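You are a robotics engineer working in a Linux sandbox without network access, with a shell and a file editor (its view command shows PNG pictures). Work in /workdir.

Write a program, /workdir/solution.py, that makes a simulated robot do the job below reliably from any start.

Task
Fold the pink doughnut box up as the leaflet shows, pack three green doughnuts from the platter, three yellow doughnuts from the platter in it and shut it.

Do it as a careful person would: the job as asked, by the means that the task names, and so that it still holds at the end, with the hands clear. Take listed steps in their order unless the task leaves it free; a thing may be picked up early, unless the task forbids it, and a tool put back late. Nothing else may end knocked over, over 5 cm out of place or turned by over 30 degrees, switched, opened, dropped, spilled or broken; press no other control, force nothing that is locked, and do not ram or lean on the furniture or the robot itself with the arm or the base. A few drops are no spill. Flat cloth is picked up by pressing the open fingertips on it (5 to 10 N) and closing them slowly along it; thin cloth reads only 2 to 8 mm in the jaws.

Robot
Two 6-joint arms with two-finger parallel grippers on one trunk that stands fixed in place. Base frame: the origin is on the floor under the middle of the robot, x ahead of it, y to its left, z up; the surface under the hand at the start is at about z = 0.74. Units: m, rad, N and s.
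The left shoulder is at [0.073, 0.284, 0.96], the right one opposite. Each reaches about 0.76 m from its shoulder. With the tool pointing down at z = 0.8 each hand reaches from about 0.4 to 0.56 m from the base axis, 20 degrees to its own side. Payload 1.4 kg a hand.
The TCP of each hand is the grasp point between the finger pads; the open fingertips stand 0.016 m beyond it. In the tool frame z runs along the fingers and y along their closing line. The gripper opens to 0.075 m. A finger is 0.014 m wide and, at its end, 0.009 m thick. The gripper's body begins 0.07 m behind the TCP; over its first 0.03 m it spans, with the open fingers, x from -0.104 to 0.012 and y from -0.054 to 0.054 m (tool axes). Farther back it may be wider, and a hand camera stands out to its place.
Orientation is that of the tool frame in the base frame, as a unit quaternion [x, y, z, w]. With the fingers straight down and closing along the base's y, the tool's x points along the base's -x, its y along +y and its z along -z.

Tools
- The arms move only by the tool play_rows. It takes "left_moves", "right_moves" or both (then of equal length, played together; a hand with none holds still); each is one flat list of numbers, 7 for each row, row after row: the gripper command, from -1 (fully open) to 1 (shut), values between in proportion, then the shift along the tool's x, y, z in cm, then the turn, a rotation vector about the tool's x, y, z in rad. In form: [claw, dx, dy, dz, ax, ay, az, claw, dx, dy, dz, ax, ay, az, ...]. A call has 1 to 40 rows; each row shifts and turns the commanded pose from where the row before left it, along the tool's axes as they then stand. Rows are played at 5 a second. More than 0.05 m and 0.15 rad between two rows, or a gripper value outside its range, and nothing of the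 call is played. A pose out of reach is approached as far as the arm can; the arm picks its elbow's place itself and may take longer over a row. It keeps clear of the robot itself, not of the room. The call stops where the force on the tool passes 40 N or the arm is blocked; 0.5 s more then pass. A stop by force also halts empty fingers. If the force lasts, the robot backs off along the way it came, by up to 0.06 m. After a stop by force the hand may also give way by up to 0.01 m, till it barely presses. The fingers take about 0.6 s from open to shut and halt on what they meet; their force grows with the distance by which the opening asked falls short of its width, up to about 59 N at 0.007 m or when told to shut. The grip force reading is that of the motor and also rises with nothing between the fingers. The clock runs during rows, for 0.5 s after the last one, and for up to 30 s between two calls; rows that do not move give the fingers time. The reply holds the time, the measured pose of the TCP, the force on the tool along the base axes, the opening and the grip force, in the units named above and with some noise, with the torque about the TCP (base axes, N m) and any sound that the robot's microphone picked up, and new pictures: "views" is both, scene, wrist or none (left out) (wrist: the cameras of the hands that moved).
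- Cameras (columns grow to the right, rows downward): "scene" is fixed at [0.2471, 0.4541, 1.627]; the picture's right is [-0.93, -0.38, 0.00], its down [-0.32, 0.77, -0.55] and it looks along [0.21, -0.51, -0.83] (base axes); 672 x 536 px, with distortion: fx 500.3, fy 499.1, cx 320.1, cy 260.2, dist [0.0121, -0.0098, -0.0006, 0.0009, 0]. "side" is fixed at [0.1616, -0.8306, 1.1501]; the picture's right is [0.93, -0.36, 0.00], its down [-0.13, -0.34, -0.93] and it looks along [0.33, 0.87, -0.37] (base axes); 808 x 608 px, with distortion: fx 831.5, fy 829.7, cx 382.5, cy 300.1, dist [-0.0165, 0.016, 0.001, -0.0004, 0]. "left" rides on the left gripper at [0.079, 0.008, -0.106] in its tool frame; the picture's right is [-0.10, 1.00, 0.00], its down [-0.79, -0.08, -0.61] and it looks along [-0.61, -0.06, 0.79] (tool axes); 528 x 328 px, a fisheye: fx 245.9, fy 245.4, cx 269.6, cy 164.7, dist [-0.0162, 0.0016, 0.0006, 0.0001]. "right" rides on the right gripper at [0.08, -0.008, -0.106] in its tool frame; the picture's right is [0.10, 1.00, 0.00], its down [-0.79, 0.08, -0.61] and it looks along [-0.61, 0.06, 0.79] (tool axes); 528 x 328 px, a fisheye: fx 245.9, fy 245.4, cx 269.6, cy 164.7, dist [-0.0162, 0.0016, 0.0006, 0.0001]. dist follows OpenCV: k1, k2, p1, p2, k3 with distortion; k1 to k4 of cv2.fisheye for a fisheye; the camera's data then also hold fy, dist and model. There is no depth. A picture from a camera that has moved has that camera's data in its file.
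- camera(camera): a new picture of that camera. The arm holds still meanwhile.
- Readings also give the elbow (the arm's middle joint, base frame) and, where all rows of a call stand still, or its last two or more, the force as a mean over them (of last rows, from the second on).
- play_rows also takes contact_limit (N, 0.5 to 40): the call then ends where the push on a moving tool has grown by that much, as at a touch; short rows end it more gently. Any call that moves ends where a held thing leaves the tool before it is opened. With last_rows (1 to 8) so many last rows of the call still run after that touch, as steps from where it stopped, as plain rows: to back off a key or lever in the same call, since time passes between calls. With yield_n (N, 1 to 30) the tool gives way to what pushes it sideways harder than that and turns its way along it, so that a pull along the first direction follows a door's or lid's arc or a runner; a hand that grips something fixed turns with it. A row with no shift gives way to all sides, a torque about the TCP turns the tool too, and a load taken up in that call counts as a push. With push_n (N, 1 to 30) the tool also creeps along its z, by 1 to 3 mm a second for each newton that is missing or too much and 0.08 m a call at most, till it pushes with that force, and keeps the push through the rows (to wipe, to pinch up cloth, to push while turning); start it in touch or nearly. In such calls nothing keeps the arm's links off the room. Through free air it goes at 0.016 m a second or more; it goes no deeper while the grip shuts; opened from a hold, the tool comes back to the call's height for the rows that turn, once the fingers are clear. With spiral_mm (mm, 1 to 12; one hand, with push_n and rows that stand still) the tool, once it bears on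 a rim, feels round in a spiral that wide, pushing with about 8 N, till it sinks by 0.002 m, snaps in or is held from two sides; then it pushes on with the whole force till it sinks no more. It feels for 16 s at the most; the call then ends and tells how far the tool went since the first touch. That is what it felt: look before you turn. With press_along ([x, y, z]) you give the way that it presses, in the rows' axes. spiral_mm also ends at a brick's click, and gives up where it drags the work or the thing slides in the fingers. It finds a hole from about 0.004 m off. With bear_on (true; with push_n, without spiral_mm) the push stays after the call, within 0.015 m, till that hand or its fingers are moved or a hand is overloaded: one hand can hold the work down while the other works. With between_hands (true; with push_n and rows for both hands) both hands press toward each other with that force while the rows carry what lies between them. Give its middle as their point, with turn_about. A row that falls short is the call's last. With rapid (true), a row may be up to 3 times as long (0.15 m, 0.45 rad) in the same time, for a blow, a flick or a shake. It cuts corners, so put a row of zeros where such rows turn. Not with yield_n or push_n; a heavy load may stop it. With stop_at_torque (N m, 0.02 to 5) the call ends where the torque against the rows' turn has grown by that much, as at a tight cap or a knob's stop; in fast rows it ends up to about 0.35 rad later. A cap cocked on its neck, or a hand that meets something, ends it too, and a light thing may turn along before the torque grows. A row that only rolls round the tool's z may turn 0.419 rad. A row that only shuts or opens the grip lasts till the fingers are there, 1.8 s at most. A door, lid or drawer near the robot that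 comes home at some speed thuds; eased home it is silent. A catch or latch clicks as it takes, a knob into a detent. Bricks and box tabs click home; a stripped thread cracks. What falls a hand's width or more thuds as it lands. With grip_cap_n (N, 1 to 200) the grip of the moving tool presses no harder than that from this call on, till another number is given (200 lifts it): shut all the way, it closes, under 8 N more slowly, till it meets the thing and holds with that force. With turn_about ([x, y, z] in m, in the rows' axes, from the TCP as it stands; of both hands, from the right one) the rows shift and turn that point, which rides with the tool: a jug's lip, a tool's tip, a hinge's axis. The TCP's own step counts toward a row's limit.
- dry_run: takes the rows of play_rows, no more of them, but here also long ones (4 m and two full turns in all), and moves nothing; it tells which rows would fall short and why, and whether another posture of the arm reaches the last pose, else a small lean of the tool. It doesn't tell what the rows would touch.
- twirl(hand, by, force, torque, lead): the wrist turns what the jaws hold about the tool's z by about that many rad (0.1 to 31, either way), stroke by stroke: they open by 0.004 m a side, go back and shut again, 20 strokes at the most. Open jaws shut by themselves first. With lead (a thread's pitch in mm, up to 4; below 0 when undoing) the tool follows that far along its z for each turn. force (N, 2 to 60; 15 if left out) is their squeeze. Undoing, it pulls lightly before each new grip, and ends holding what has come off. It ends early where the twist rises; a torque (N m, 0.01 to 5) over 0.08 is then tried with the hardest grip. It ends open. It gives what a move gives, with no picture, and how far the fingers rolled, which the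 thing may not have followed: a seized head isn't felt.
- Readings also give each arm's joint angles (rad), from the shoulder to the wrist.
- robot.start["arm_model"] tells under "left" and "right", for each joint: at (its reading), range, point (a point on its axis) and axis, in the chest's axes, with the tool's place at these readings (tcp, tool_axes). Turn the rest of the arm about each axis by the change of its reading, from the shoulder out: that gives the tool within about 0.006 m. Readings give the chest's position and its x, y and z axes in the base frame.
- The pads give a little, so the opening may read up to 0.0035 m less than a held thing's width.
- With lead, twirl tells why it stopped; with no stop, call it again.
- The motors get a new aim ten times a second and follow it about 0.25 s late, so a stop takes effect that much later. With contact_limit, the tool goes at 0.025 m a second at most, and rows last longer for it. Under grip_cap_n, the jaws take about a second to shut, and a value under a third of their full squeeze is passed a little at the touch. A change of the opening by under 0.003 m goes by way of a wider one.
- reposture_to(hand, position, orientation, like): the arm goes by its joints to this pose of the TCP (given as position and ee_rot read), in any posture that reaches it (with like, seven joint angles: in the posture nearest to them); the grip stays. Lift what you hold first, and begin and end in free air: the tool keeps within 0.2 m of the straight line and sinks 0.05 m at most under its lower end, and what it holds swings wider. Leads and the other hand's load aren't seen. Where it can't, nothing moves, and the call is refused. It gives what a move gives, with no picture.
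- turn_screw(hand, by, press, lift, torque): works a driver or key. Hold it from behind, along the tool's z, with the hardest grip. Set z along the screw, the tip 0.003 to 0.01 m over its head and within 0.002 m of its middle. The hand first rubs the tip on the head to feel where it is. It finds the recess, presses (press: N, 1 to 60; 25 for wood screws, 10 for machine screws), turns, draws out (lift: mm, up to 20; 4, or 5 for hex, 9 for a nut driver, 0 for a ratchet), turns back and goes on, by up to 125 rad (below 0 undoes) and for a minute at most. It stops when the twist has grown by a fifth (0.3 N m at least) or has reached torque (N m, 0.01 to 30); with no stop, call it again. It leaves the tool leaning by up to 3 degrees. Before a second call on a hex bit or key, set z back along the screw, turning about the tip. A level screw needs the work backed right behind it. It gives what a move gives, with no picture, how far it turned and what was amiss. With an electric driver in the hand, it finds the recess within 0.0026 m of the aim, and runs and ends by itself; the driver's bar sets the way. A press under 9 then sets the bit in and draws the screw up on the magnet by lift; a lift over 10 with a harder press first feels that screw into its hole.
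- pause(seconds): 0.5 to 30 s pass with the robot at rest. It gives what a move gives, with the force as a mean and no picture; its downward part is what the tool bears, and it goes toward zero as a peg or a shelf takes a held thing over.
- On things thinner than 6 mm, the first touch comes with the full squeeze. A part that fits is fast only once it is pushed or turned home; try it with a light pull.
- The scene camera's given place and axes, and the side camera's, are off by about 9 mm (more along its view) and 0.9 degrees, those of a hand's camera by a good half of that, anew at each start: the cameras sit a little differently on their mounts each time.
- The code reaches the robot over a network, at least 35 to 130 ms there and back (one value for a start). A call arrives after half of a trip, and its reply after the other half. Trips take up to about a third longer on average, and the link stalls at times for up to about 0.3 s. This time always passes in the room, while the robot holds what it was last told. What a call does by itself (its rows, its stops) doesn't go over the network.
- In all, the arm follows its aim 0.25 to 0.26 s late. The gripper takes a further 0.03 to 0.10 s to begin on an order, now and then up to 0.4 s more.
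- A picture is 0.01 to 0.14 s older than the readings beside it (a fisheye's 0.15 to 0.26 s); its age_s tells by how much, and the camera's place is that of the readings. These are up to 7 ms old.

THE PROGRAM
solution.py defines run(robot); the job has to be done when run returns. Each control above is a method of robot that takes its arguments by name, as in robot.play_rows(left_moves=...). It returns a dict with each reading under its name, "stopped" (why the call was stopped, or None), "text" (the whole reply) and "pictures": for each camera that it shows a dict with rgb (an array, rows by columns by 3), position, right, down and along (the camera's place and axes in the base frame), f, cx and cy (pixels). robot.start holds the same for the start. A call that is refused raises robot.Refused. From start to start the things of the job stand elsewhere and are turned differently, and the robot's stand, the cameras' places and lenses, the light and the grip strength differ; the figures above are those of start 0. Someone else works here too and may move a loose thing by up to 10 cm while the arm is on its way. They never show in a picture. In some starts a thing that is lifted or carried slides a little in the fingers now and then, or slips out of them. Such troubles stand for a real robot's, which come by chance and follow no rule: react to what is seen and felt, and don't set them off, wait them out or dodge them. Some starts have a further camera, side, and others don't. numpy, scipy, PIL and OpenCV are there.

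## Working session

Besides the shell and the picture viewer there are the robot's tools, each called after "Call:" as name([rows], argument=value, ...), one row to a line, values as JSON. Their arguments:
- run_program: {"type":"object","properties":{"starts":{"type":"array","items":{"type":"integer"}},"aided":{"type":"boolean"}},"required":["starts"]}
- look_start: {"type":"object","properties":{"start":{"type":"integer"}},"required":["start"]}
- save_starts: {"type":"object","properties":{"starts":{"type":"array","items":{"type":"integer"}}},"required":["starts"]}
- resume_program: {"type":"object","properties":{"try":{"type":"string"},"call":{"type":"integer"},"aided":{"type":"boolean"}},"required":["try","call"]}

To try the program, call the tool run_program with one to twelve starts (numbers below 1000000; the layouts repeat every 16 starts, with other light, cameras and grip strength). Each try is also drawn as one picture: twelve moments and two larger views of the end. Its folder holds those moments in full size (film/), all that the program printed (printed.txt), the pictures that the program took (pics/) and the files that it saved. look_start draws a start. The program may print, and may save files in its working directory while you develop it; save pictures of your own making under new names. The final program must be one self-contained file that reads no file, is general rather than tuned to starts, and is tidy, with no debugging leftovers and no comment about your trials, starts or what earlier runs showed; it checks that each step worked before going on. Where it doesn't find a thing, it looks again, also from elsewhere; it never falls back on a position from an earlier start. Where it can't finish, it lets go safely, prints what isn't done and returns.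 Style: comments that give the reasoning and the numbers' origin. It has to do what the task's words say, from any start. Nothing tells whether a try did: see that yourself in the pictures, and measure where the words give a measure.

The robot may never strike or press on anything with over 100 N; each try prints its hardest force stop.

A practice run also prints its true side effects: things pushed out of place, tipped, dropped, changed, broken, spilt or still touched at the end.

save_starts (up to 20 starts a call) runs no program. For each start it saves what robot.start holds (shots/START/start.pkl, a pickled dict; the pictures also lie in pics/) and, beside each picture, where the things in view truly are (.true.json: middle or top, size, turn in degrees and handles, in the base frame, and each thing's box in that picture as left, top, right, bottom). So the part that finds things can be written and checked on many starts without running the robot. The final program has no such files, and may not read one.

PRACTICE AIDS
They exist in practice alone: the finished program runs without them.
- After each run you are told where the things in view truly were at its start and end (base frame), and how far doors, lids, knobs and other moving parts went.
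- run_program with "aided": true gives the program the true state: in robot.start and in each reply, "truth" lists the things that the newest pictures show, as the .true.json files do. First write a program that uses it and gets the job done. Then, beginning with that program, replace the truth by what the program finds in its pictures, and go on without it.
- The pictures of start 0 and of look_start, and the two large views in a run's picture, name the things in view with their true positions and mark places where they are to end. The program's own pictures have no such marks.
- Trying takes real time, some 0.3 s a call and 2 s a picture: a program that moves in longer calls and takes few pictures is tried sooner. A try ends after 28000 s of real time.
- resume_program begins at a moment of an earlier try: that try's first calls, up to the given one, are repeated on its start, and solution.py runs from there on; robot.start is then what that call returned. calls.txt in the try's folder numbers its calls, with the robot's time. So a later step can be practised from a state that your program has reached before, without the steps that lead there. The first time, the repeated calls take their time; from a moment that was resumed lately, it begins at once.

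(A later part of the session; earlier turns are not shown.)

```bash
cd /workdir; cat src/h_tray.py
```

```text
# ----------------------------------------------------------------------------- ears and walls

def pin(rig, arm, spot, lean, yaw, towards, push=(0, 0, 0)):
    """Hold the bottom down at that spot with the shut fingers and 13 N. Returns the steps that lift them again."""
    def plan():
        box = rig.box
        R, p = hand_down(box.yaw + yaw, lean, box.yaw + towards), apply(box.T, (*spot, CARD + 0.001 + 0.009 * sin(lean)))
        return [Step(placed(p - 0.11 * R[:, 2], R), 0), Step(placed(p + 0.006 * UP, R))] + [
            Step(placed(p, R), None, force, p) for force in (-6 * UP, -9 * UP, box.T[:3, :3] @ push - 13 * UP)]

    rig.approach(arm, plan()[0])
    steps = plan()
    rig.move(arm, steps[1:])
    return steps[2::-1]


def behind_front(box, x, y, z, lean, push=0.0):
    """The right hand's shut fingers, leaning in over the platter, with their tips' leading edge at that point of the box."""
    R = hand_down(box.yaw, lean, box.yaw + 90)
    return Step(placed(apply(box.T, (x, y, z)), R, (0, 0.0085, 0.015)), 0, push * box.T[:3, 1])


def brace(rig, x):
    """Set the right hand's fingers against the front wall, so that the box can't slide or spin that way.
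    Returns the steps that take them away."""
    rig.approach(rig.right, behind_front(rig.box, x, -0.11, 0.09, 35))
    rig.move(rig.right, [behind_front(rig.box, x, y, 0.042, 35) for y in (-0.095, -0.0835)])
    return [behind_front(rig.box, x, -0.1, 0.045, 35), behind_front(rig.box, x, -0.15, 0.11, 35)]


def twist_steps(box, name, side, top, lean, sink=0.0):
    """Grip an ear from above and turn it about its upright crease, while its side leans by `lean`.
    The hand presses down and inwards, so that the table's friction keeps the box from turning along."""
    panel = PANELS[name]
    sx, sy = np.sign(panel.hinge[0]), panel.out[1]
    start, stands, rest = max(-8, box.angle[name]), box.angle[panel.parent], kept(top) + 4

    def step(angle, lean, ask, force=0.0, lift=0.0, inside=0.055):
        frame = box.copy(angles={name: angle, panel.parent: lean}).frames()[name]
        p = apply(frame, (sx * (0.132 + lift - sink), sy * 0.117, CARD / 2))
        y, z = side * frame[:3, 2], -sx * frame[:3, 0]
        return Step(placed(p, np.array([np.cross(y, z), y, z]).T), ask, -force * UP, apply(box.T, (sx * 0.106, sy * (0.079 - inside), 0)))

    wide = 0.035 + 0.05 * sin(start - box.angle[name])
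    take = [step(start, stands, wide, lift=0.058), step(start, stands, wide), step(start, stands, 0)]
    turn = [step(start, lean, 0, 4)] + [step(a, lean, 0, 8) for a in np.linspace(start, top, max(3, int((top - start) / 6.3)))]
    away = [step(rest + (top - rest) * f, lean, 0, 2.4 + 4 * f, inside=0.055 * f * f) for f in np.linspace(1, 0, 10)[1:]]
    away += [step(rest, stands, 0), step(rest, stands, 0.025), step(rest, stands, 0.025, lift=0.063)]
    return take, turn, away


def twist(rig, name, top, prop=None):
    """`prop` is where along the front wall the right hand braces the box meanwhile."""
    arm = rig.left

    def plan(side, **more):
        return twist_steps(rig.box, name, side, top, lean, **more)

    # A side that leans outwards presses its ear's foot on the blank less, and suits the wrist on the far side.
    for lean in (88,) if "back" in name else (79, 82, 85) if "far" in name else (83,):
        side, margin = arm.choose((1, -1), lambda side: plan(side)[0][1:2] + plan(side)[1][::-5][::-1])
        if margin > 0.06:
            break
    if margin < -0.005:
        raise Failed(f"the {name} is out of reach")
    rig.approach(arm, plan(side)[0][0])
    take, _, _ = plan(side)
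    box = rig.box
    free = None if prop is None else brace(rig, prop)
    rig.box = box
    if rig.move(arm, take, rest=3) and arm.holds_card():
        _, turn, away = plan(side, sink=(inv(take[-1].T) @ arm.pose())[2, 3])
        rig.withdraw(arm, away, rig.move(arm, turn, pace=0.02, rest=24))
        rig.box.angle[name] = kept(top)
    else:
        rig.let_go(arm)
    rig.look(arm, {name: (-30, 100)})
    if free:
        rig.move(rig.right, free)


def tilt_steps(box, side, top):
    """Take the tray by its near front ear and rock it forwards, so that the table bends the front wall up."""
    c, near = Crease(box, "front wall", 0, side), Crease(box, "near side")
    p, foot = apply(box.T, (-0.075, -0.079, 0.0265)), c.point(0, -CARD / 2)
    under = p - UP * (p[2] - foot[2])

    def step(angle, ask, force=0.0, moment=0.0, lift=0.0):
        T = turn_about(foot, c.axis, -np.radians(angle)) @ placed(p + lift * UP, c.hand(0))
        return Step(T, ask, -force * UP, under + c.out * moment / max(force, 1))

    take = [step(0, 0.04, lift=0.061), step(0, 0.04), step(0, 0)]
    rock = [step(a, 0, 7, 0.47 * min(1, a / YIELD)) for a in np.linspace(0, top, 2 + int(top / 4))]
    away = [step(a, 0, 3.5, 0.47 * np.interp(a, (kept(top), top), (0.1, 0.6))) for a in np.linspace(top, 0, 8)[1:]]
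    # A side rests anywhere within some 10 degrees: leave this one upright.
    upright = turn_about(near.origin, near.axis, np.radians(9)) @ take[-1].T
    away += [step(0, 0, lift=0.002), Step(upright, 0, -4 * UP, p), Step(upright, 0, -4 * UP, p), Step(upright, 0.025),
             step(0, 0.025, lift=0.061)]
    return take, rock, away


def tilt(rig, top=55):
    arm = rig.left
    side = pick(arm, (1, -1), lambda side: tilt_steps(rig.box, side, top)[1][::7])
    rig.approach(arm, tilt_steps(rig.box, side, top)[0][0])
    take, rock, away = tilt_steps(rig.box, side, top)
    if rig.move(arm, take, rest=3) and arm.holds_card():
        rig.withdraw(arm, away, rig.move(arm, rock, pace=0.02, rest=15))
        rig.box.angle["front wall"] = kept(top)
    else:
        rig.let_go(arm)
    rig.look(arm, {"front wall": (0, 45)})


ROLLED = {"front wall": 90, "wall top": 80, "inner wall": 100}
SPRUNG = {"front wall": 52, "wall top": 54, "inner wall": 60}  # what the creases keep if the tabs don't hold


def inner_end(c, pitch, p, roll, width, inward=0.0, down=0.0, back=0.0):
    """The middle of the inner finger's end is at p and pushes so."""
    T = placed(p, c.hand(roll), (0, -c.side * (width / 2 + 0.0045), 0.0115))
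    return Step(pitched(T, p, pitch) @ pose((0, 0, -back)), width, -inward * c.out - down * c.up, p)


def over_steps(c, pitch):
    """One finger pushes the front wall upright, and its flap on over the ears, which are the fulcrum."""
    def wall(angle, width, push=0.0, off=0.0, back=0.0):
        roll = np.interp(angle, (45, 85), (-22, -10))
        p = c.turned(angle, 0.101, -CARD / 2) + (0.005 + off - 0.009 * sin(22 + roll)) * c.out - 0.007 * c.up
        return inner_end(c, pitch, p, roll, width, push, 0.3 * push, back)

    up = [wall(c.angle, 0, off=0.012, back=0.06), wall(c.angle, 0, off=0.012)]
    up += [wall(a, 0 if a < 72 else 0.06, np.interp(a, (c.angle, 60, 90), (0, 4, 4.2))) for a in np.linspace(c.angle, 90, 12)]
    # The finger's end is round, 6 mm in radius. It slips unless its force stays within 20 degrees of the flap's normal.
    over = []
    for a in np.linspace(0, 91, 14):
        p = c.point(np.interp(a, (60, 90), (-0.002, 0.003)) - 0.045 * sin(a) + 0.0062 * cos(a), 0.049 + 0.045 * cos(a) + 0.0062 * sin(a))
        way, force = a + np.interp(a, (60, 75), (8, 18)), 8.9 * np.interp(a, (0, 25, 70, 90), (0.5, 1, 1.05, 1.1))
        over.append(inner_end(c, pitch, p, np.interp(a, (0, 90), (-10, -20)), 0.06, force * cos(way), force * sin(way)))
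    return [up, over[:7], over[7:11], over[11:]]


def again_steps(c, pitch):
    """The outer finger pushes a wall that has sprung back upright again, while the inner one passes over its flap."""
    def wall(angle, width, push=0.0, off=0.0, back=0.0):
        p = c.turned(angle, 0.038, -CARD / 2 - off)
        T = pitched(c.by_outer(p, np.interp(angle, (50, 90), (-38, -25)), width), p, pitch) @ pose((0, 0, -back))
        return Step(T, width, push * unit(c.turned(angle, 0.038) - p), p)

    return [[wall(50, OPEN, off=0.01, back=0.06), wall(50, OPEN, off=0.01)]
            + [wall(a, OPEN, (a - 50) / 6) for a in range(50, 91, 5)] + [wall(90, 0.05, 4)]]


def down_steps(c, pitch):
    """The jaws close, with the outer finger outside the wall, as the inner one presses the flap down."""
    steps = []
    for a in np.linspace(8, 66, 9):
        run = 0.039 * cos(a) + 0.0062 * sin(a)
        p = c.point(np.interp(a, (8, 30, 60, 85), (-0.006, -0.004, -0.004, -0.007)) - run, 0.0485 - 0.039 * sin(a) + 0.0062 * cos(a))
        roll = np.interp(a, (8, 55), (-20, 0))
        width = (0.0085 + run) / cos(roll) - 0.0045 + np.interp(a, (8, 25), (0.004, -0.0005))
        steps.append(inner_end(c, pitch, p, roll, width, np.interp(a, (8, 30, 60), (-3, -2, 3)), np.interp(a, (8, 20, 40, 85), (11, 12, 9, 3))))
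        if len(steps) > 1 and abs(width - steps[-2].width) < 0.0032:
            steps[-1].width = steps[-2].width
    return [steps[:2], steps[2:], [astride(c, pitch, 0.024, 0.01, inwards=0.008), astride(c, pitch, 0.011, 0.008)]]


def astride(c, pitch, width, z, down=0.0, inwards=0.0):
    """The jaws on both sides of the doubled wall, with the tips at the height z."""
    p = c.point(-0.0035 - inwards, z)
    return Step(pitched(placed(p, c.hand(0)), p, pitch), width, -down * c.up, p)


def latch(rig, c, pitch, clicks):
    """The tabs now stand on the bottom, and drop into their slots only where the doubled wall is 9.5 to 10.5 mm thick.
    So squeeze it to about that low down, then drag its inner half down with a light grip; a little tighter each round."""
    arm, strokes = rig.right, []
    for low, high in ((0.0092, 0.009), (0.0086, 0.0085), (0.008, 0.009), (0.0074, 0.008)):
        strokes += [[astride(c, pitch, 0.014, 0.007), astride(c, pitch, low, 0.007)],
                    [astride(c, pitch, 0.016, 0.007), astride(c, pitch, 0.016, 0.023), astride(c, pitch, high, 0.023)],
                    [astride(c, pitch, high, z, down) for z, down in ((0.023, 10), (0.016, 16), (0.008, 18))]]
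    for stroke in strokes:
        if rig.clicks < clicks:
            rig.squeeze(arm, stroke, rest=5)
    z = max(0.012, arm.tips()[2] - rig.box.z)
    if not rig.squeeze(arm, [astride(c, pitch, None, z), astride(c, pitch, 0.03, z), astride(c, pitch, 0.03, 0.12)], pace=0.02):
        rig.let_go(arm)


def roll(rig, clicks):
    """Roll the front wall over the ears; `clicks` will have been heard once its tabs are home."""
    arm = rig.right
    first = again_steps if rig.box.angle["wall top"] > 30 else over_steps

    def plan(side, pitch):
        c = Crease(rig.box, "front wall", 0, side)
        return first(c, pitch) + down_steps(c, pitch)

    side, pitch = pick(arm, [(side, pitch) for side in (1, -1) for pitch in (0, 10, -10)], lambda option: sum(plan(*option), [])[1::6])
    free = pin(rig, rig.left, (0, 0.05), 35, -90, -90, push=(0, -3, 0))
    try:
        rig.approach(arm, plan(side, pitch)[0][0])
        # The pauses between the parts let the arm, which trails its rows, and the creases catch up.
        parts = plan(side, pitch)
        while parts and rig.squeeze(arm, parts[0], rest=1):
            parts.pop(0)
    finally:
        rig.move(rig.left, free)
    if len(parts) < 2:
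        latch(rig, Crease(rig.box, "front wall", 0, side), pitch, clicks)
    else:
        rig.let_go(arm)
    rig.park(arm)
    # Once its flap is creased, the wall either stands doubled or has sprung back; its own angle tells which.
    creased = len(parts) < 6
    if creased:
        rig.box.angle.update(ROLLED)
    rig.goto(rig.left, rig.lookout(rig.left, apply(rig.box.T, (0, -0.06, 0))), picture=True)
    rig.look(rig.left, {"front wall": (20, 92)})
    if creased and rig.box.angle["front wall"] < 80:
        rig.box.angle.update(SPRUNG)


def seat(rig):
    """Press on the doubled wall, so that the tabs go right home."""
    def plan():
        R, p = hand_down(rig.box.yaw, 10, rig.box.yaw + 90), apply(rig.box.T, (0, -0.079, 0.0525))
        return [Step(placed(p + 0.05 * UP, R), 0), Step(placed(p + 0.005 * UP, R)), Step(placed(p, R), None, -12 * UP, p)]

    rig.approach(rig.right, plan()[0])
    steps = plan()
    rig.move(rig.right, steps[1:], rest=5)
    rig.withdraw(rig.right, steps[1::-1])


# ----------------------------------------------------------------------------- back wall and lid

def lift_steps(box, top):
    """Take the lid by its standing flap and swing it up, keeping it taut: the crease farthest from the hand yields."""
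    def step(angle, ask, force=0.0, pull=0.0, lift=0.0):
        c = Crease(box.copy(angles={"back wall": angle}), "lid flap", 0.03)
        T = turn_about(c.origin, c.axis, np.radians(-3 * angle / top)) @ placed(c.point(0, 0.018 + lift), c.hand(0))
        return Step(T, ask, force * c.up + pull * c.out, c.origin)

    start, rest = box.angle["back wall"], kept(top)
    return ([step(start, 0.04, lift=0.06), step(start, 0.04), step(start, 0)],
            [step(a, 0, 2.1 * min(1, (a - start) / YIELD), 5) for a in np.linspace(start, top, 10)],
            [step(rest + 8, 0, 1, 3), step(rest, 0), step(rest, 0.04), step(rest, 0.04, lift=0.06)])


def lift_back(rig):
    arm = rig.left
    rig.approach(arm, lift_steps(rig.box, 52)[0][0])
    take, swing, away = lift_steps(rig.box, 52)
    if rig.move(arm, take, rest=3) and arm.holds_card():
        rig.withdraw(arm, away, rig.move(arm, swing, rest=20))
        rig.box.angle["back wall"] = 17
    else:
        rig.let_go(arm)
    rig.look(arm, {"back wall": (0, 35)}, drift=0.003)


def shove(box, wall, lid, depth, moment=0.0, off=0.0, lift=0.0):
    """The shut fingers' flank, set upright, pushes level against the lid's end from behind; the tips are `depth` below it."""
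    end = Crease(box.copy(angles={"back wall": wall, "lid": lid}), "lid flap").point(0.0015, -0.0015)
    y = box.T[:3, 1]
    T = placed(end + (lift - depth) * UP + off * y, Crease(box, "back wall").hand(-22), (0, -0.009, 0.015))
    return Step(T, 0, -moment / (end[2] - box.z) * y, end)


def raise_back(rig):
    """Push the back wall upright and hold it there; it then keeps about half of that."""
    arm, box, start = rig.left, rig.box, rig.box.angle["back wall"]
    rig.goto(arm, shove(box, start, 0, 0.026, off=0.02, lift=0.09))
    steps = [shove(box, start, 0, 0.026, off=0.02)]
    steps += [shove(box, a, 0, np.interp(a, (16, 60), (0.026, 0.018)), np.interp(a, (start, start + 30), (0, 0.42)))
              for a in np.linspace(start, 90, 12)]
    done = rig.move(arm, steps + [shove(box, 90, 10, 0.018, 0.4)], rest=25)
    away = [shove(box, a, 0, 0.018, np.interp(a, (55, 90), (0, 0.15))) for a in (85, 70, 55, 45)]
    rig.withdraw(arm, away + [shove(box, 45, 0, 0.018, lift=0.09)], done)
    rig.box.angle["back wall"] = 45
    rig.look(arm, {"back wall": (0, 65)}, drift=0.004)


def on_lid(box, lid, moment, drag=0.0, lift=0.0):
    """The shut fingers' tips push on the lid well short of its end, where they can't buckle it, with the back wall upright."""
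    c = Crease(box.copy(angles={"back wall": 90, "lid": lid}), "lid flap")
    short = np.interp(lid, (0, 35), (0.022, 0.036))
    p = c.point(-short, -0.0015)
    T = placed(p + lift * UP, Crease(box, "back wall").hand(-22), (0, np.interp(lid, (63, 73), (-0.008, 0.008)), 0.0155))
    return Step(T, 0, moment / (0.152 - short) * (c.up - drag * c.out), p)


def shut(rig):
    """The left hand brings back wall and lid over while the right one holds the box, then tucks the flap in behind the wall."""
    left, right = rig.left, rig.right
    free = brace(rig, 0)
    box, wall = rig.box, rig.box.angle["back wall"]
    if wall < 75:
        lid = 0 if box.angle["lid"] < 12 else min(box.angle["lid"], 25)
        begin = [shove(box, wall - 5, lid, 0.03, off=0.02, lift=lift) for lift in (0.1, 0)]
        begin += [shove(box, a, lid, 0.022, np.interp(a, (wall, 90), (0, 0.2))) for a in np.linspace(wall, 90, 5)]
    else:
        lid = min(box.angle["lid"], 60) - 8
        begin = [on_lid(box, lid, 0, lift=lift) for lift in (0.1, 0)]

    def over(first, last):
        return [on_lid(box, a, np.interp(a, (0, 14), (0.15, 0.42)), 0.5 * (a < 42)) for a in range(first, last + 1, 4) if a > lid]

    def play(arm, steps, rest):
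        # A wing or the flap that has landed on a wall keeps the hand back by more than its usual centimetre.
        return not steps or rig.move(arm, steps, rest=rest) and np.linalg.norm(arm.pose()[:3, 3] - steps[-1].T[:3, 3]) < 0.022

    strokes = ((left, begin[1:], 1), (left, over(4, 20), 1), (left, over(24, 40), 1), (left, over(44, 56), 1),
               (right, [behind_front(box, 0, y, z, 45) for y, z in ((-0.1, 0.045), (-0.105, 0.08))], 0),
               (left, over(60, 68), 10),
               (right, [behind_front(box, 0, -0.075, 0.078, 45, 1), behind_front(box, 0, -0.064, 0.076, 45, 3)], 3),
               (left, [on_lid(box, a, 0.42) for a in (72, 76, 80)], 3),
               (right, [behind_front(box, 0, y, z, 45) for y, z in ((-0.09, 0.08), (-0.16, 0.12))], 0),
               (left, [on_lid(box, 85, 0.42), on_lid(box, 90, 0.5), on_lid(box, 90, 1.1, -0.2)], 50))
    if rig.goto(left, begin[0]) and all(play(*stroke) for stroke in strokes):
        rig.move(left, [on_lid(box, 90, 0.5), on_lid(box, 90, 0), on_lid(box, 90, 0, lift=0.01)])
        rig.withdraw(left, [on_lid(box, 90, 0, lift=0.14)])
    else:
        rig.move(right, free[1:])
        back = [Step(step.T) for step in (begin + over(4, 88))[::-1]]
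        rig.withdraw(left, back, finished=False)
    rig.box.angle.update({"back wall": 90, "lid": 90})
```

```bash
cd /workdir; cat src/f_rig.py src/b_box.py
```

```text
# ----------------------------------------------------------------------------- the robot as a whole

class Rig:
    """Both arms with their cameras, and what is known of the box, the doughnuts and the table."""

    def __init__(self, robot):
        self.robot, self.reply = robot, robot.start
        self.left, self.right = Arm("left", robot.start), Arm("right", robot.start)
        self.box = self.room = None
        self.locked = set()  # creases that other panels hold fast
        self.doughnuts, self.failed_grips, self.clicks = [], [], 0
        self.slipped_at = None  # the row in which the last stop came, if that was for a slip

    # ---- moving

    def take(self, reply):
        self.reply = reply
        self.left.read(reply)
        self.right.read(reply)
        self.clicks += sum(line.count("click") for line in reply["text"].splitlines() if line.startswith("heard"))

    def send(self, rows, rest=0, picture=False, **options):
        """Play rows (per arm), then stand still for `rest` rows. True if all of them were played."""
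        # The arm swings out for a second, and a hand camera's picture is a quarter of a second old.
        count = max(len(r) for r in rows.values()) + max(rest, 5 * picture)
        for arm, own in rows.items():
            own += [[1 - 2 * arm.asked / OPEN] + [0] * 6] * (count - len(own))
        for first in range(0, count, 40):
            moves = {arm.hand + "_moves": [float(x) for row in own[first:first + 40] for x in row] for arm, own in rows.items()}
            self.take(self.robot.play_rows(**moves, views="wrist" if picture and first + 40 >= count else "none", **options))
            text, stopped = self.reply["text"], self.reply["stopped"]
            if stopped or "as far as the arm can" in text:
                # A stop resets the commands of both arms, so one that was holding the box down has to press anew.
                halted = (self.left, self.right) if stopped else tuple(rows)
                pressing = {arm: (arm.aim, arm.wrench) for arm in halted if arm not in rows and arm.wrench.any()}
                for arm in halted:
                    arm.restart()
                    arm.adrift = True
                for arm, push in pressing.items():
                    self.send({arm: arm.row(*push)})
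                row = re.search(r"row (\d+).*left the tool", text)
                self.slipped_at = row and first + int(row.group(1))
                return False
        return True

    def resync(self, arm):
        """Rows are relative, and a stop leaves the command known only roughly: in free air, name it outright.
        There the arm ends within a centimetre of its aim, so a wider miss also means that the command has shifted."""
        if arm.adrift or gap(arm.pose(), arm.pose(arm.aim)) > 0.016:
            T = arm.chain(arm.command)[0]
            try:
                self.take(self.robot.reposture_to(hand=arm.hand, position=T[:3, 3].tolist(), like=np.insert(arm.q, 2, 0).tolist(),
                                                  orientation=Rotation.from_matrix(T[:3, :3]).as_quat().tolist()))
            except self.robot.Refused:
                return
            arm.aim, arm.lead, arm.adrift = arm.q.copy(), np.zeros(6), False

    def move(self, arm, steps, pace=0.012, **options):
        return self.send({arm: arm.rows_along(steps, pace)}, **options)

    def squeeze(self, arm, steps, pace=0.012, **options):
        """Like move, for card that is meant to give way between the jaws. The robot takes that for a slip, so go on."""
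        for _ in range(6):
            parts = [arm.rows_along([step], pace) for step in steps]
            if self.send({arm: sum(parts, [])}, **options):
                return True
            if not self.slipped_at:
                break
            steps = steps[min(np.searchsorted(np.cumsum([len(part) for part in parts]), self.slipped_at), len(steps) - 1):]
        return False

    def goto(self, arm, step, **options):
        """Through free air to the step's pose, over whatever of the box is in the way."""
        self.resync(arm)
        arm.asked = step.width
        A, B = arm.pose(arm.aim), step.T
        way = [arm.solve(B)[0]]
        if self.box is not None and gap(A, pose((*B[:2, 3], A[2, 3]), B[:3, :3])) > 0.045:
            edges = self.box.edge_points()
            passed = np.linalg.norm(edges[:, None, :2] - np.linspace(A[:2, 3], B[:2, 3], 12), axis=-1).min(1) < 0.11
            top = max(self.box.z + 0.11, edges[passed, 2].max(initial=0) + 0.05)
            way = [arm.solve(pose((*T[:2, 3], top), T[:3, :3]), q)[0] for T, q in ((A, arm.aim), (B, way[0])) if T[2, 3] < top - 0.01] + way
        return self.send({arm: [row for q in way for row in arm.rows_to(q)]}, **options)

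    def park(self, arm):
        """Out of the other arm's way, and clear of the box and the platter."""
        spot = (0.27, 0.47, 0.97) if arm is self.left else (0.27, -0.34, 0.94)
        if np.linalg.norm(arm.tips() - spot) > 0.04:
            self.goto(arm, Step(placed(spot, hand_down(0)), OPEN))

    def approach(self, arm, step):
        """Go to a stroke's first step and look from there."""
        before = self.box
        if not self.goto(arm, step, picture=True) or not self.look(arm) or gap(before.T, self.box.T) > 0.025:
            raise Again

    def withdraw(self, arm, steps, finished=True, **options):
        """Play a stroke's way out; from its nearest step, if the stroke was not finished."""
        first = 0 if finished else int(np.argmin([gap(arm.pose(), step.T) for step in steps]))
        if not self.move(arm, steps[first:], pace=0.02, picture=True, **options):
            self.let_go(arm)

    def let_go(self, arm):
        """Loosen the jaws, draw the fingers back and lift them."""
        T = arm.pose()
        back = T @ pose((0, 0, -0.03))
        self.move(arm, [Step(T, min(OPEN, arm.width + 0.015))], rest=3, grip_cap_n=200)
        self.move(arm, [Step(back), Step(pose(0.06 * UP) @ back)])

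    # ---- looking

    def view(self, arm):
        """A hand camera's picture, with the camera where calibration puts it."""
        if arm.hand not in (self.reply.get("pictures") or {}):
            self.reply = dict(self.reply, **self.robot.camera(camera=arm.hand))
        view = View(self.reply["pictures"][arm.hand])
        view.T, view.arm, view.q, view.width = arm.camera(arm.q), arm, arm.q.copy(), arm.width
        return view

    def lookout(self, arm, spot, turn=0.0, height=0.14):
        """A step that puts the hand over the spot, or as near to that as the arm reaches with ease.
        The camera then sees clear of the fingers from 0.08 m before the spot to as far beyond it, and widely to both sides."""
        base = arm.points[0, :2]
        heading = np.degrees(np.arctan2(*(spot[:2] - base)[::-1]))
        p = base + unit(spot[:2] - base) * np.clip(np.linalg.norm(spot[:2] - base), 0.27, 0.48)
        width = arm.asked if arm.holds_doughnut() else OPEN
        return Step(placed((*p, max(spot[2], self.box.z) + height), hand_down(heading + turn)), width)

    def look(self, arm, ranges=(), drift=0.015, instead=None):
        """Find the box anew, and measure the creases in `ranges` (name: bounds of its angle); `instead` holds angles
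        that it may have sprung to. True if that worked from where the hand is, False if it had to look from elsewhere."""
        ranges = dict(ranges)
        loose = {name: 8 if "ear" in name else 4 for name, a in self.box.angle.items() if abs(a) > 3 and name not in self.locked}
        panel = next(iter(ranges), "bottom")
        spot = apply(self.box.frames()[panel], PANELS[panel].outline.mean(0))
        for other in (None, (0, 0.12), (70, 0.14), (-70, 0.14), (0, 0.21)):
            if other:
                self.goto(arm, self.lookout(arm, spot, *other), picture=True)
            view = self.view(arm)
            box, share, doubt = follow(view, self.box, loose, ranges, drift)
            if instead and share < 0.7:
                sprung = follow(view, self.box.copy(angles=instead), {**loose, **dict.fromkeys(instead, 12)}, ranges, drift)
                box, share, doubt = max((box, share, doubt), sprung, key=lambda found: found[1])
            if share > 0.5 and all(doubt[name] < 5 for name in ranges):
                self.shift_box(box)
                return not other
        raise Failed("the box could not be made out")

    def shift_box(self, box):
        """What lies in the box has gone along with it."""
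        for doughnut in packed(self):
            doughnut.place = apply(self.box.motion(box.place), doughnut.place)
        self.box = box

    def see_doughnuts(self, view):
        """Bring the list of doughnuts up to date: one that should show in this picture but doesn't has gone."""
        found, eye = find_doughnuts(view, self.box.z + MIDDLE), view.T[:3, 3]
        turns = np.arange(0, 360, 30)
        for known in self.doughnuts:
            ring = known.place + 0.02 * np.c_[cos(turns), sin(turns), 0 * turns] + 0.008 * UP
            shows = (view.sample(view.light, view.project(ring)) > view.dark).all()
            shows &= (first_hit(self.box.frames(), eye, unit(ring - eye)) > np.linalg.norm(ring - eye, axis=1)).all()
            shows &= np.linalg.norm((known.place - eye)[:2]) < eye[2] - known.place[2]
            if not shows and all(np.linalg.norm(d.place - known.place) > 0.04 for d in found):
                found.append(known)
        self.doughnuts = found

    # ---- calibration

    def calibrate(self):
        """Find the blank and use it as a target: its outline tells where a hand camera truly is.
        Returns the pictures taken, or None if they disagree, as when the blank was moved meanwhile."""
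        left, right = self.left, self.right
        self.box, self.sightings = None, []
        self.send({left: left.rows_to(left.solve(placed((0.27, 0.3, 0.94), hand_down(0)))[0]),
                   right: right.rows_to(right.solve(placed((0.27, -0.34, 0.94), hand_down(0)))[0])})
        for y in (0.2, 0.35, 0.05):
            self.goto(left, Step(placed((0.27, y, 0.95), hand_down(0)), OPEN), picture=True)
            view = self.view(left)
            place, match = search_box(view, Box((0.4, 0.2, 0)), np.radians(np.arange(-180, 180, 4)))
            if match > 0.4:
                self.box = Box(place)
                if self.sight(view):
                    break
        else:
            return None
        # Heading of the camera, distance and height of the fingertips from the spot looked at, lean and its heading.
        for arm, plan in ((left, ((60, 0.10, 0.15, 20, 120), (100, 0.12, 0.10, 0, 0), (10, 0.05, 0.08, 30, 0),
                                  (-50, 0.10, 0.14, 25, -120), (-85, 0.14, 0.10, 0, 0), (-20, -0.03, 0.12, 10, 30))),
                          (right, ((70, 0.27, 0.17, 5, 40), (110, 0.20, 0.10, 30, 130), (50, 0.20, 0.12, 30, 10),
                                   (90, 0.16, 0.08, 10, 50)))):
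            for heading, distance, height, lean, towards in plan:
                spot = apply(self.box.T, (0, 0.06 if arm is left else 0, height))
                p = spot - distance * np.array([cos(heading), sin(heading), 0])
                offset = p[:2] - arm.points[0, :2]
                p[:2] = arm.points[0, :2] + unit(offset) * np.clip(np.linalg.norm(offset), 0.24, 0.46)
                p[0] = np.clip(p[0], 0.27, self.box.place[0] + 0.06)
                self.goto(arm, Step(placed(p, hand_down(heading, lean, towards)), OPEN), picture=True)
                self.sight(self.view(arm))
            self.park(arm)
        views = [sighting[0] for sighting, misfit in zip(self.sightings, self.misfits) if misfit < 3]
        if sum(v.arm is left for v in views) < 5 or sum(v.arm is right for v in views) < 3:
            return None
        for view in views:
            view.T = view.arm.camera(view.q)
        return views

    def sight(self, view):
        """Add a picture of the flat blank to the calibration and fit that anew."""
        T, doubt, share = locate_camera(view, self.box)
        if share < 0.6:
            trial = self.box.copy(search_box(view, self.box, self.box.place[2] + np.radians(np.arange(-48, 49, 4)))[0])
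            T, doubt, share = locate_camera(view, trial)
            T = self.box.T @ inv(trial.T) @ T
        if share < 0.6:
            return False
        arm = view.arm
        tips = np.array([(0.0059, side * (view.width / 2 + 0.0016), 0.0149) for side in (-1, 1)])  # their visible ends
        seen = view.fingertips(view.project(tips, arm.mount))
        # The arm model itself is good to about a millimetre and 0.2 degrees.
        weight = np.linalg.cholesky(np.linalg.inv(doubt + np.diag([0.0007] * 3 + [0.003] * 3) ** 2)).T
        self.sightings.append((view, inv(self.box.T) @ T, weight, arm.weight(view.q), tips, seen))
        arms = (self.left, self.right)

        def misfit(x):
            fitted = {a: TYPICAL + SPREAD * x[4 + 18 * k:22 + 18 * k] for k, a in enumerate(arms)}
            blank, out = on_table(*x[:3], TABLE + 0.003 * x[3]), [x[3:]]
            for v, measured, w, load, ends, pixels in self.sightings:
                f = fitted[v.arm]
                mount = v.arm.mount @ nudge(f[12:])
                off = inv(blank @ measured) @ v.arm.chain(v.q + f[:6] + f[6:12] * load)[0] @ mount
                out += [w @ np.r_[off[:3, 3], rotvec(off[:3, :3])], np.nan_to_num(v.project(ends, mount) - pixels).ravel() / 0.7]
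            return np.concatenate(out)

        x = np.r_[self.box.place, (self.box.z - TABLE) / 0.003, np.concatenate([(a.fitted - TYPICAL) / SPREAD for a in arms])]
        for softness in (100, 10, 3, 2):
            r, J = jacobian(misfit, x)
            w = 1 / (1 + (r / softness) ** 2)
            x = x - np.linalg.solve(J.T @ (J * w[:, None]), J.T @ (w * r))
        self.box.place, self.box.z = x[:3], TABLE + 0.003 * x[3]
        for k, a in enumerate(arms):
            a.fitted = TYPICAL + SPREAD * x[4 + 18 * k:22 + 18 * k]
        self.misfits = np.sqrt((misfit(x)[37:].reshape(-1, 10)[:, :6] ** 2).mean(1))
        return True


# ----------------------------------------------------------------------------- the box
# Box frame: origin on the table under the middle of the bottom, y towards the lid, x to the far side.
# All sizes were measured on pictures of the flat blank. The card is 3 mm thick and hinges at half of that.

CARD = 0.003


def mirrored(half):
    return half + [(-x, y) for x, y in half[::-1]]


def panel_table():
    """name: (parent, a point of the hinge, direction from the hinge out along the panel, outline)."""
    table = {
        "bottom": (None, (0, 0), (0, 1), mirrored([(0.109, -0.082), (0.109, 0.081)])),
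        "front wall": ("bottom", (0, -0.082), (0, -1), mirrored([(0.108, -0.131), (0.108, -0.082)])),
        "wall top": ("front wall", (0, -0.131), (0, -1), mirrored([(0.106, -0.138), (0.107, -0.131)])),
        "inner wall": ("wall top", (0, -0.138), (0, -1), mirrored([(0.1032, -0.1832), (0.106, -0.138)])),
        "back wall": ("bottom", (0, 0.081), (0, 1), mirrored([(0.108, 0.081), (0.108, 0.131)])),
        "lid": ("back wall", (0, 0.131), (0, 1), mirrored([(0.104, 0.131), (0.104, 0.283)])),
        "lid flap": ("lid", (0, 0.283), (0, 1), mirrored([(0.1003, 0.283), (0.0879, 0.3255)])),
    }
    ear = [(0.110, 0.079), (0.155, 0.079), (0.155, 0.1178), (0.1455, 0.1364), (0.110, 0.1364)]
    wing = [(0.104, 0.133), (0.1161, 0.1404), (0.127, 0.1515), (0.1367, 0.1657), (0.1453, 0.1833),
            (0.1453, 0.2622), (0.104, 0.2787)]
    side = [(0.109, -0.078), (0.1577, -0.078), (0.1577, 0.078), (0.109, 0.078)]
    for name, sx in (("far", 1), ("near", -1)):
        table[name + " side"] = ("bottom", (sx * 0.109, 0), (sx, 0), [(sx * x, y) for x, y in side[::sx]])
        table[name + " wing"] = ("lid", (sx * 0.104, 0.22), (sx, 0), [(sx * x, y) for x, y in wing[::sx]])
        for end, sy in (("front", -1), ("back", 1)):
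            table[f"{name} {end} ear"] = (name + " side", (sx * 0.132, sy * 0.079), (0, sy),
                                          [(sx * x, sy * y) for x, y in ear[::sx * sy]])
    return table


class Panel:
    def __init__(self, parent, hinge, out, outline):
        self.parent = parent
        self.hinge = np.array([*hinge, CARD / 2])
        self.out = np.array([*out, 0.0])
        self.axis = np.cross(self.out, UP)  # a positive turn about it raises the panel
        self.outline = np.array([(x, y, CARD / 2) for x, y in outline])  # anticlockwise
        self.normals = unit(np.cross(np.roll(self.outline, -1, 0) - self.outline, UP))
        self.length = ((self.outline - self.hinge) @ self.out).max()
        # Points for the edge search, every 6 mm, leaving out the corners.
        points, normals = [], []
        for a, b, n in zip(self.outline, np.roll(self.outline, -1, 0), self.normals):
            size = np.linalg.norm(b - a)
            count = int((size - 0.006) / 0.006)
            for k in range(count):
                points.append(a + (b - a) * (0.003 + (k + 0.5) / count * (size - 0.006)) / size)
                normals.append(n)
        self.points, self.point_normals = np.array(points), np.array(normals)

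    def beyond(self, P):
        """How far points in the blank's plane lie outside the outline."""
        return (P @ self.normals.T - (self.outline * self.normals).sum(1)).max(-1)


PANELS = {name: Panel(*entry) for name, entry in panel_table().items()}
HINGES = [name for name in PANELS if name != "bottom"]
# Which of each panel's points lie on a cut edge rather than on a crease.
CUT = {name: np.all([other.beyond(p.points) > 0.0012 for key, other in PANELS.items()
                     if key == p.parent or other.parent == name], axis=0) for name, p in PANELS.items()}


class Box:
    """What is known of the box: its place on the table and each crease's angle (degrees, 0 = flat)."""

    def __init__(self, place, z=TABLE):
        self.place = np.array(place, float)  # x, y, yaw
        self.z = z
        self.angle = dict.fromkeys(HINGES, 0.0)

    def copy(self, place=None, angles=()):
        twin = Box(self.place if place is None else place, self.z)
        twin.angle = {**self.angle, **dict(angles)}
        return twin

    @property
    def yaw(self):
        return np.degrees(self.place[2])

    @property
    def T(self):
        return on_table(*self.place, self.z)

    def frames(self):
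        """For each panel the pose that carries its points from the flat blank to the world."""
        frames = {"bottom": self.T}
        for name in HINGES:
            p = PANELS[name]
            frames[name] = frames[p.parent] @ turn_about(p.hinge, p.axis, np.radians(self.angle[name]))
        return frames

    def motion(self, place):
        """What carries the box to that place."""
        return on_table(*place, self.z) @ inv(self.T)

    def edge_points(self):
        frames = self.frames()
        return np.concatenate([apply(frames[name], p.points) for name, p in PANELS.items()])

    def clearance(self, P):
        """Distance of each point from the card."""
        frames, out = self.frames(), []
        for name, p in PANELS.items():
            local = apply(inv(frames[name]), P)
            out.append(np.hypot(np.maximum(p.beyond(local), 0), local[..., 2] - CARD / 2))
        return np.min(out, axis=0) - CARD / 2


def first_hit(frames, eye, rays):
    """Distance along each ray to the nearest panel, inf if there is none."""
    best = np.full(len(rays), np.inf)
    for name, p in PANELS.items():
        back = inv(frames[name])
        o, d = apply(back, eye), rays @ back[:3, :3].T
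        t = (CARD / 2 - o[2]) / np.where(np.abs(d[:, 2]) < 1e-9, 1e-9, d[:, 2])
        hit = (p.beyond(o + t[:, None] * d) < 0.0005) & (t > 0) & (t < best)
        best[hit] = t[hit]
    return best
```

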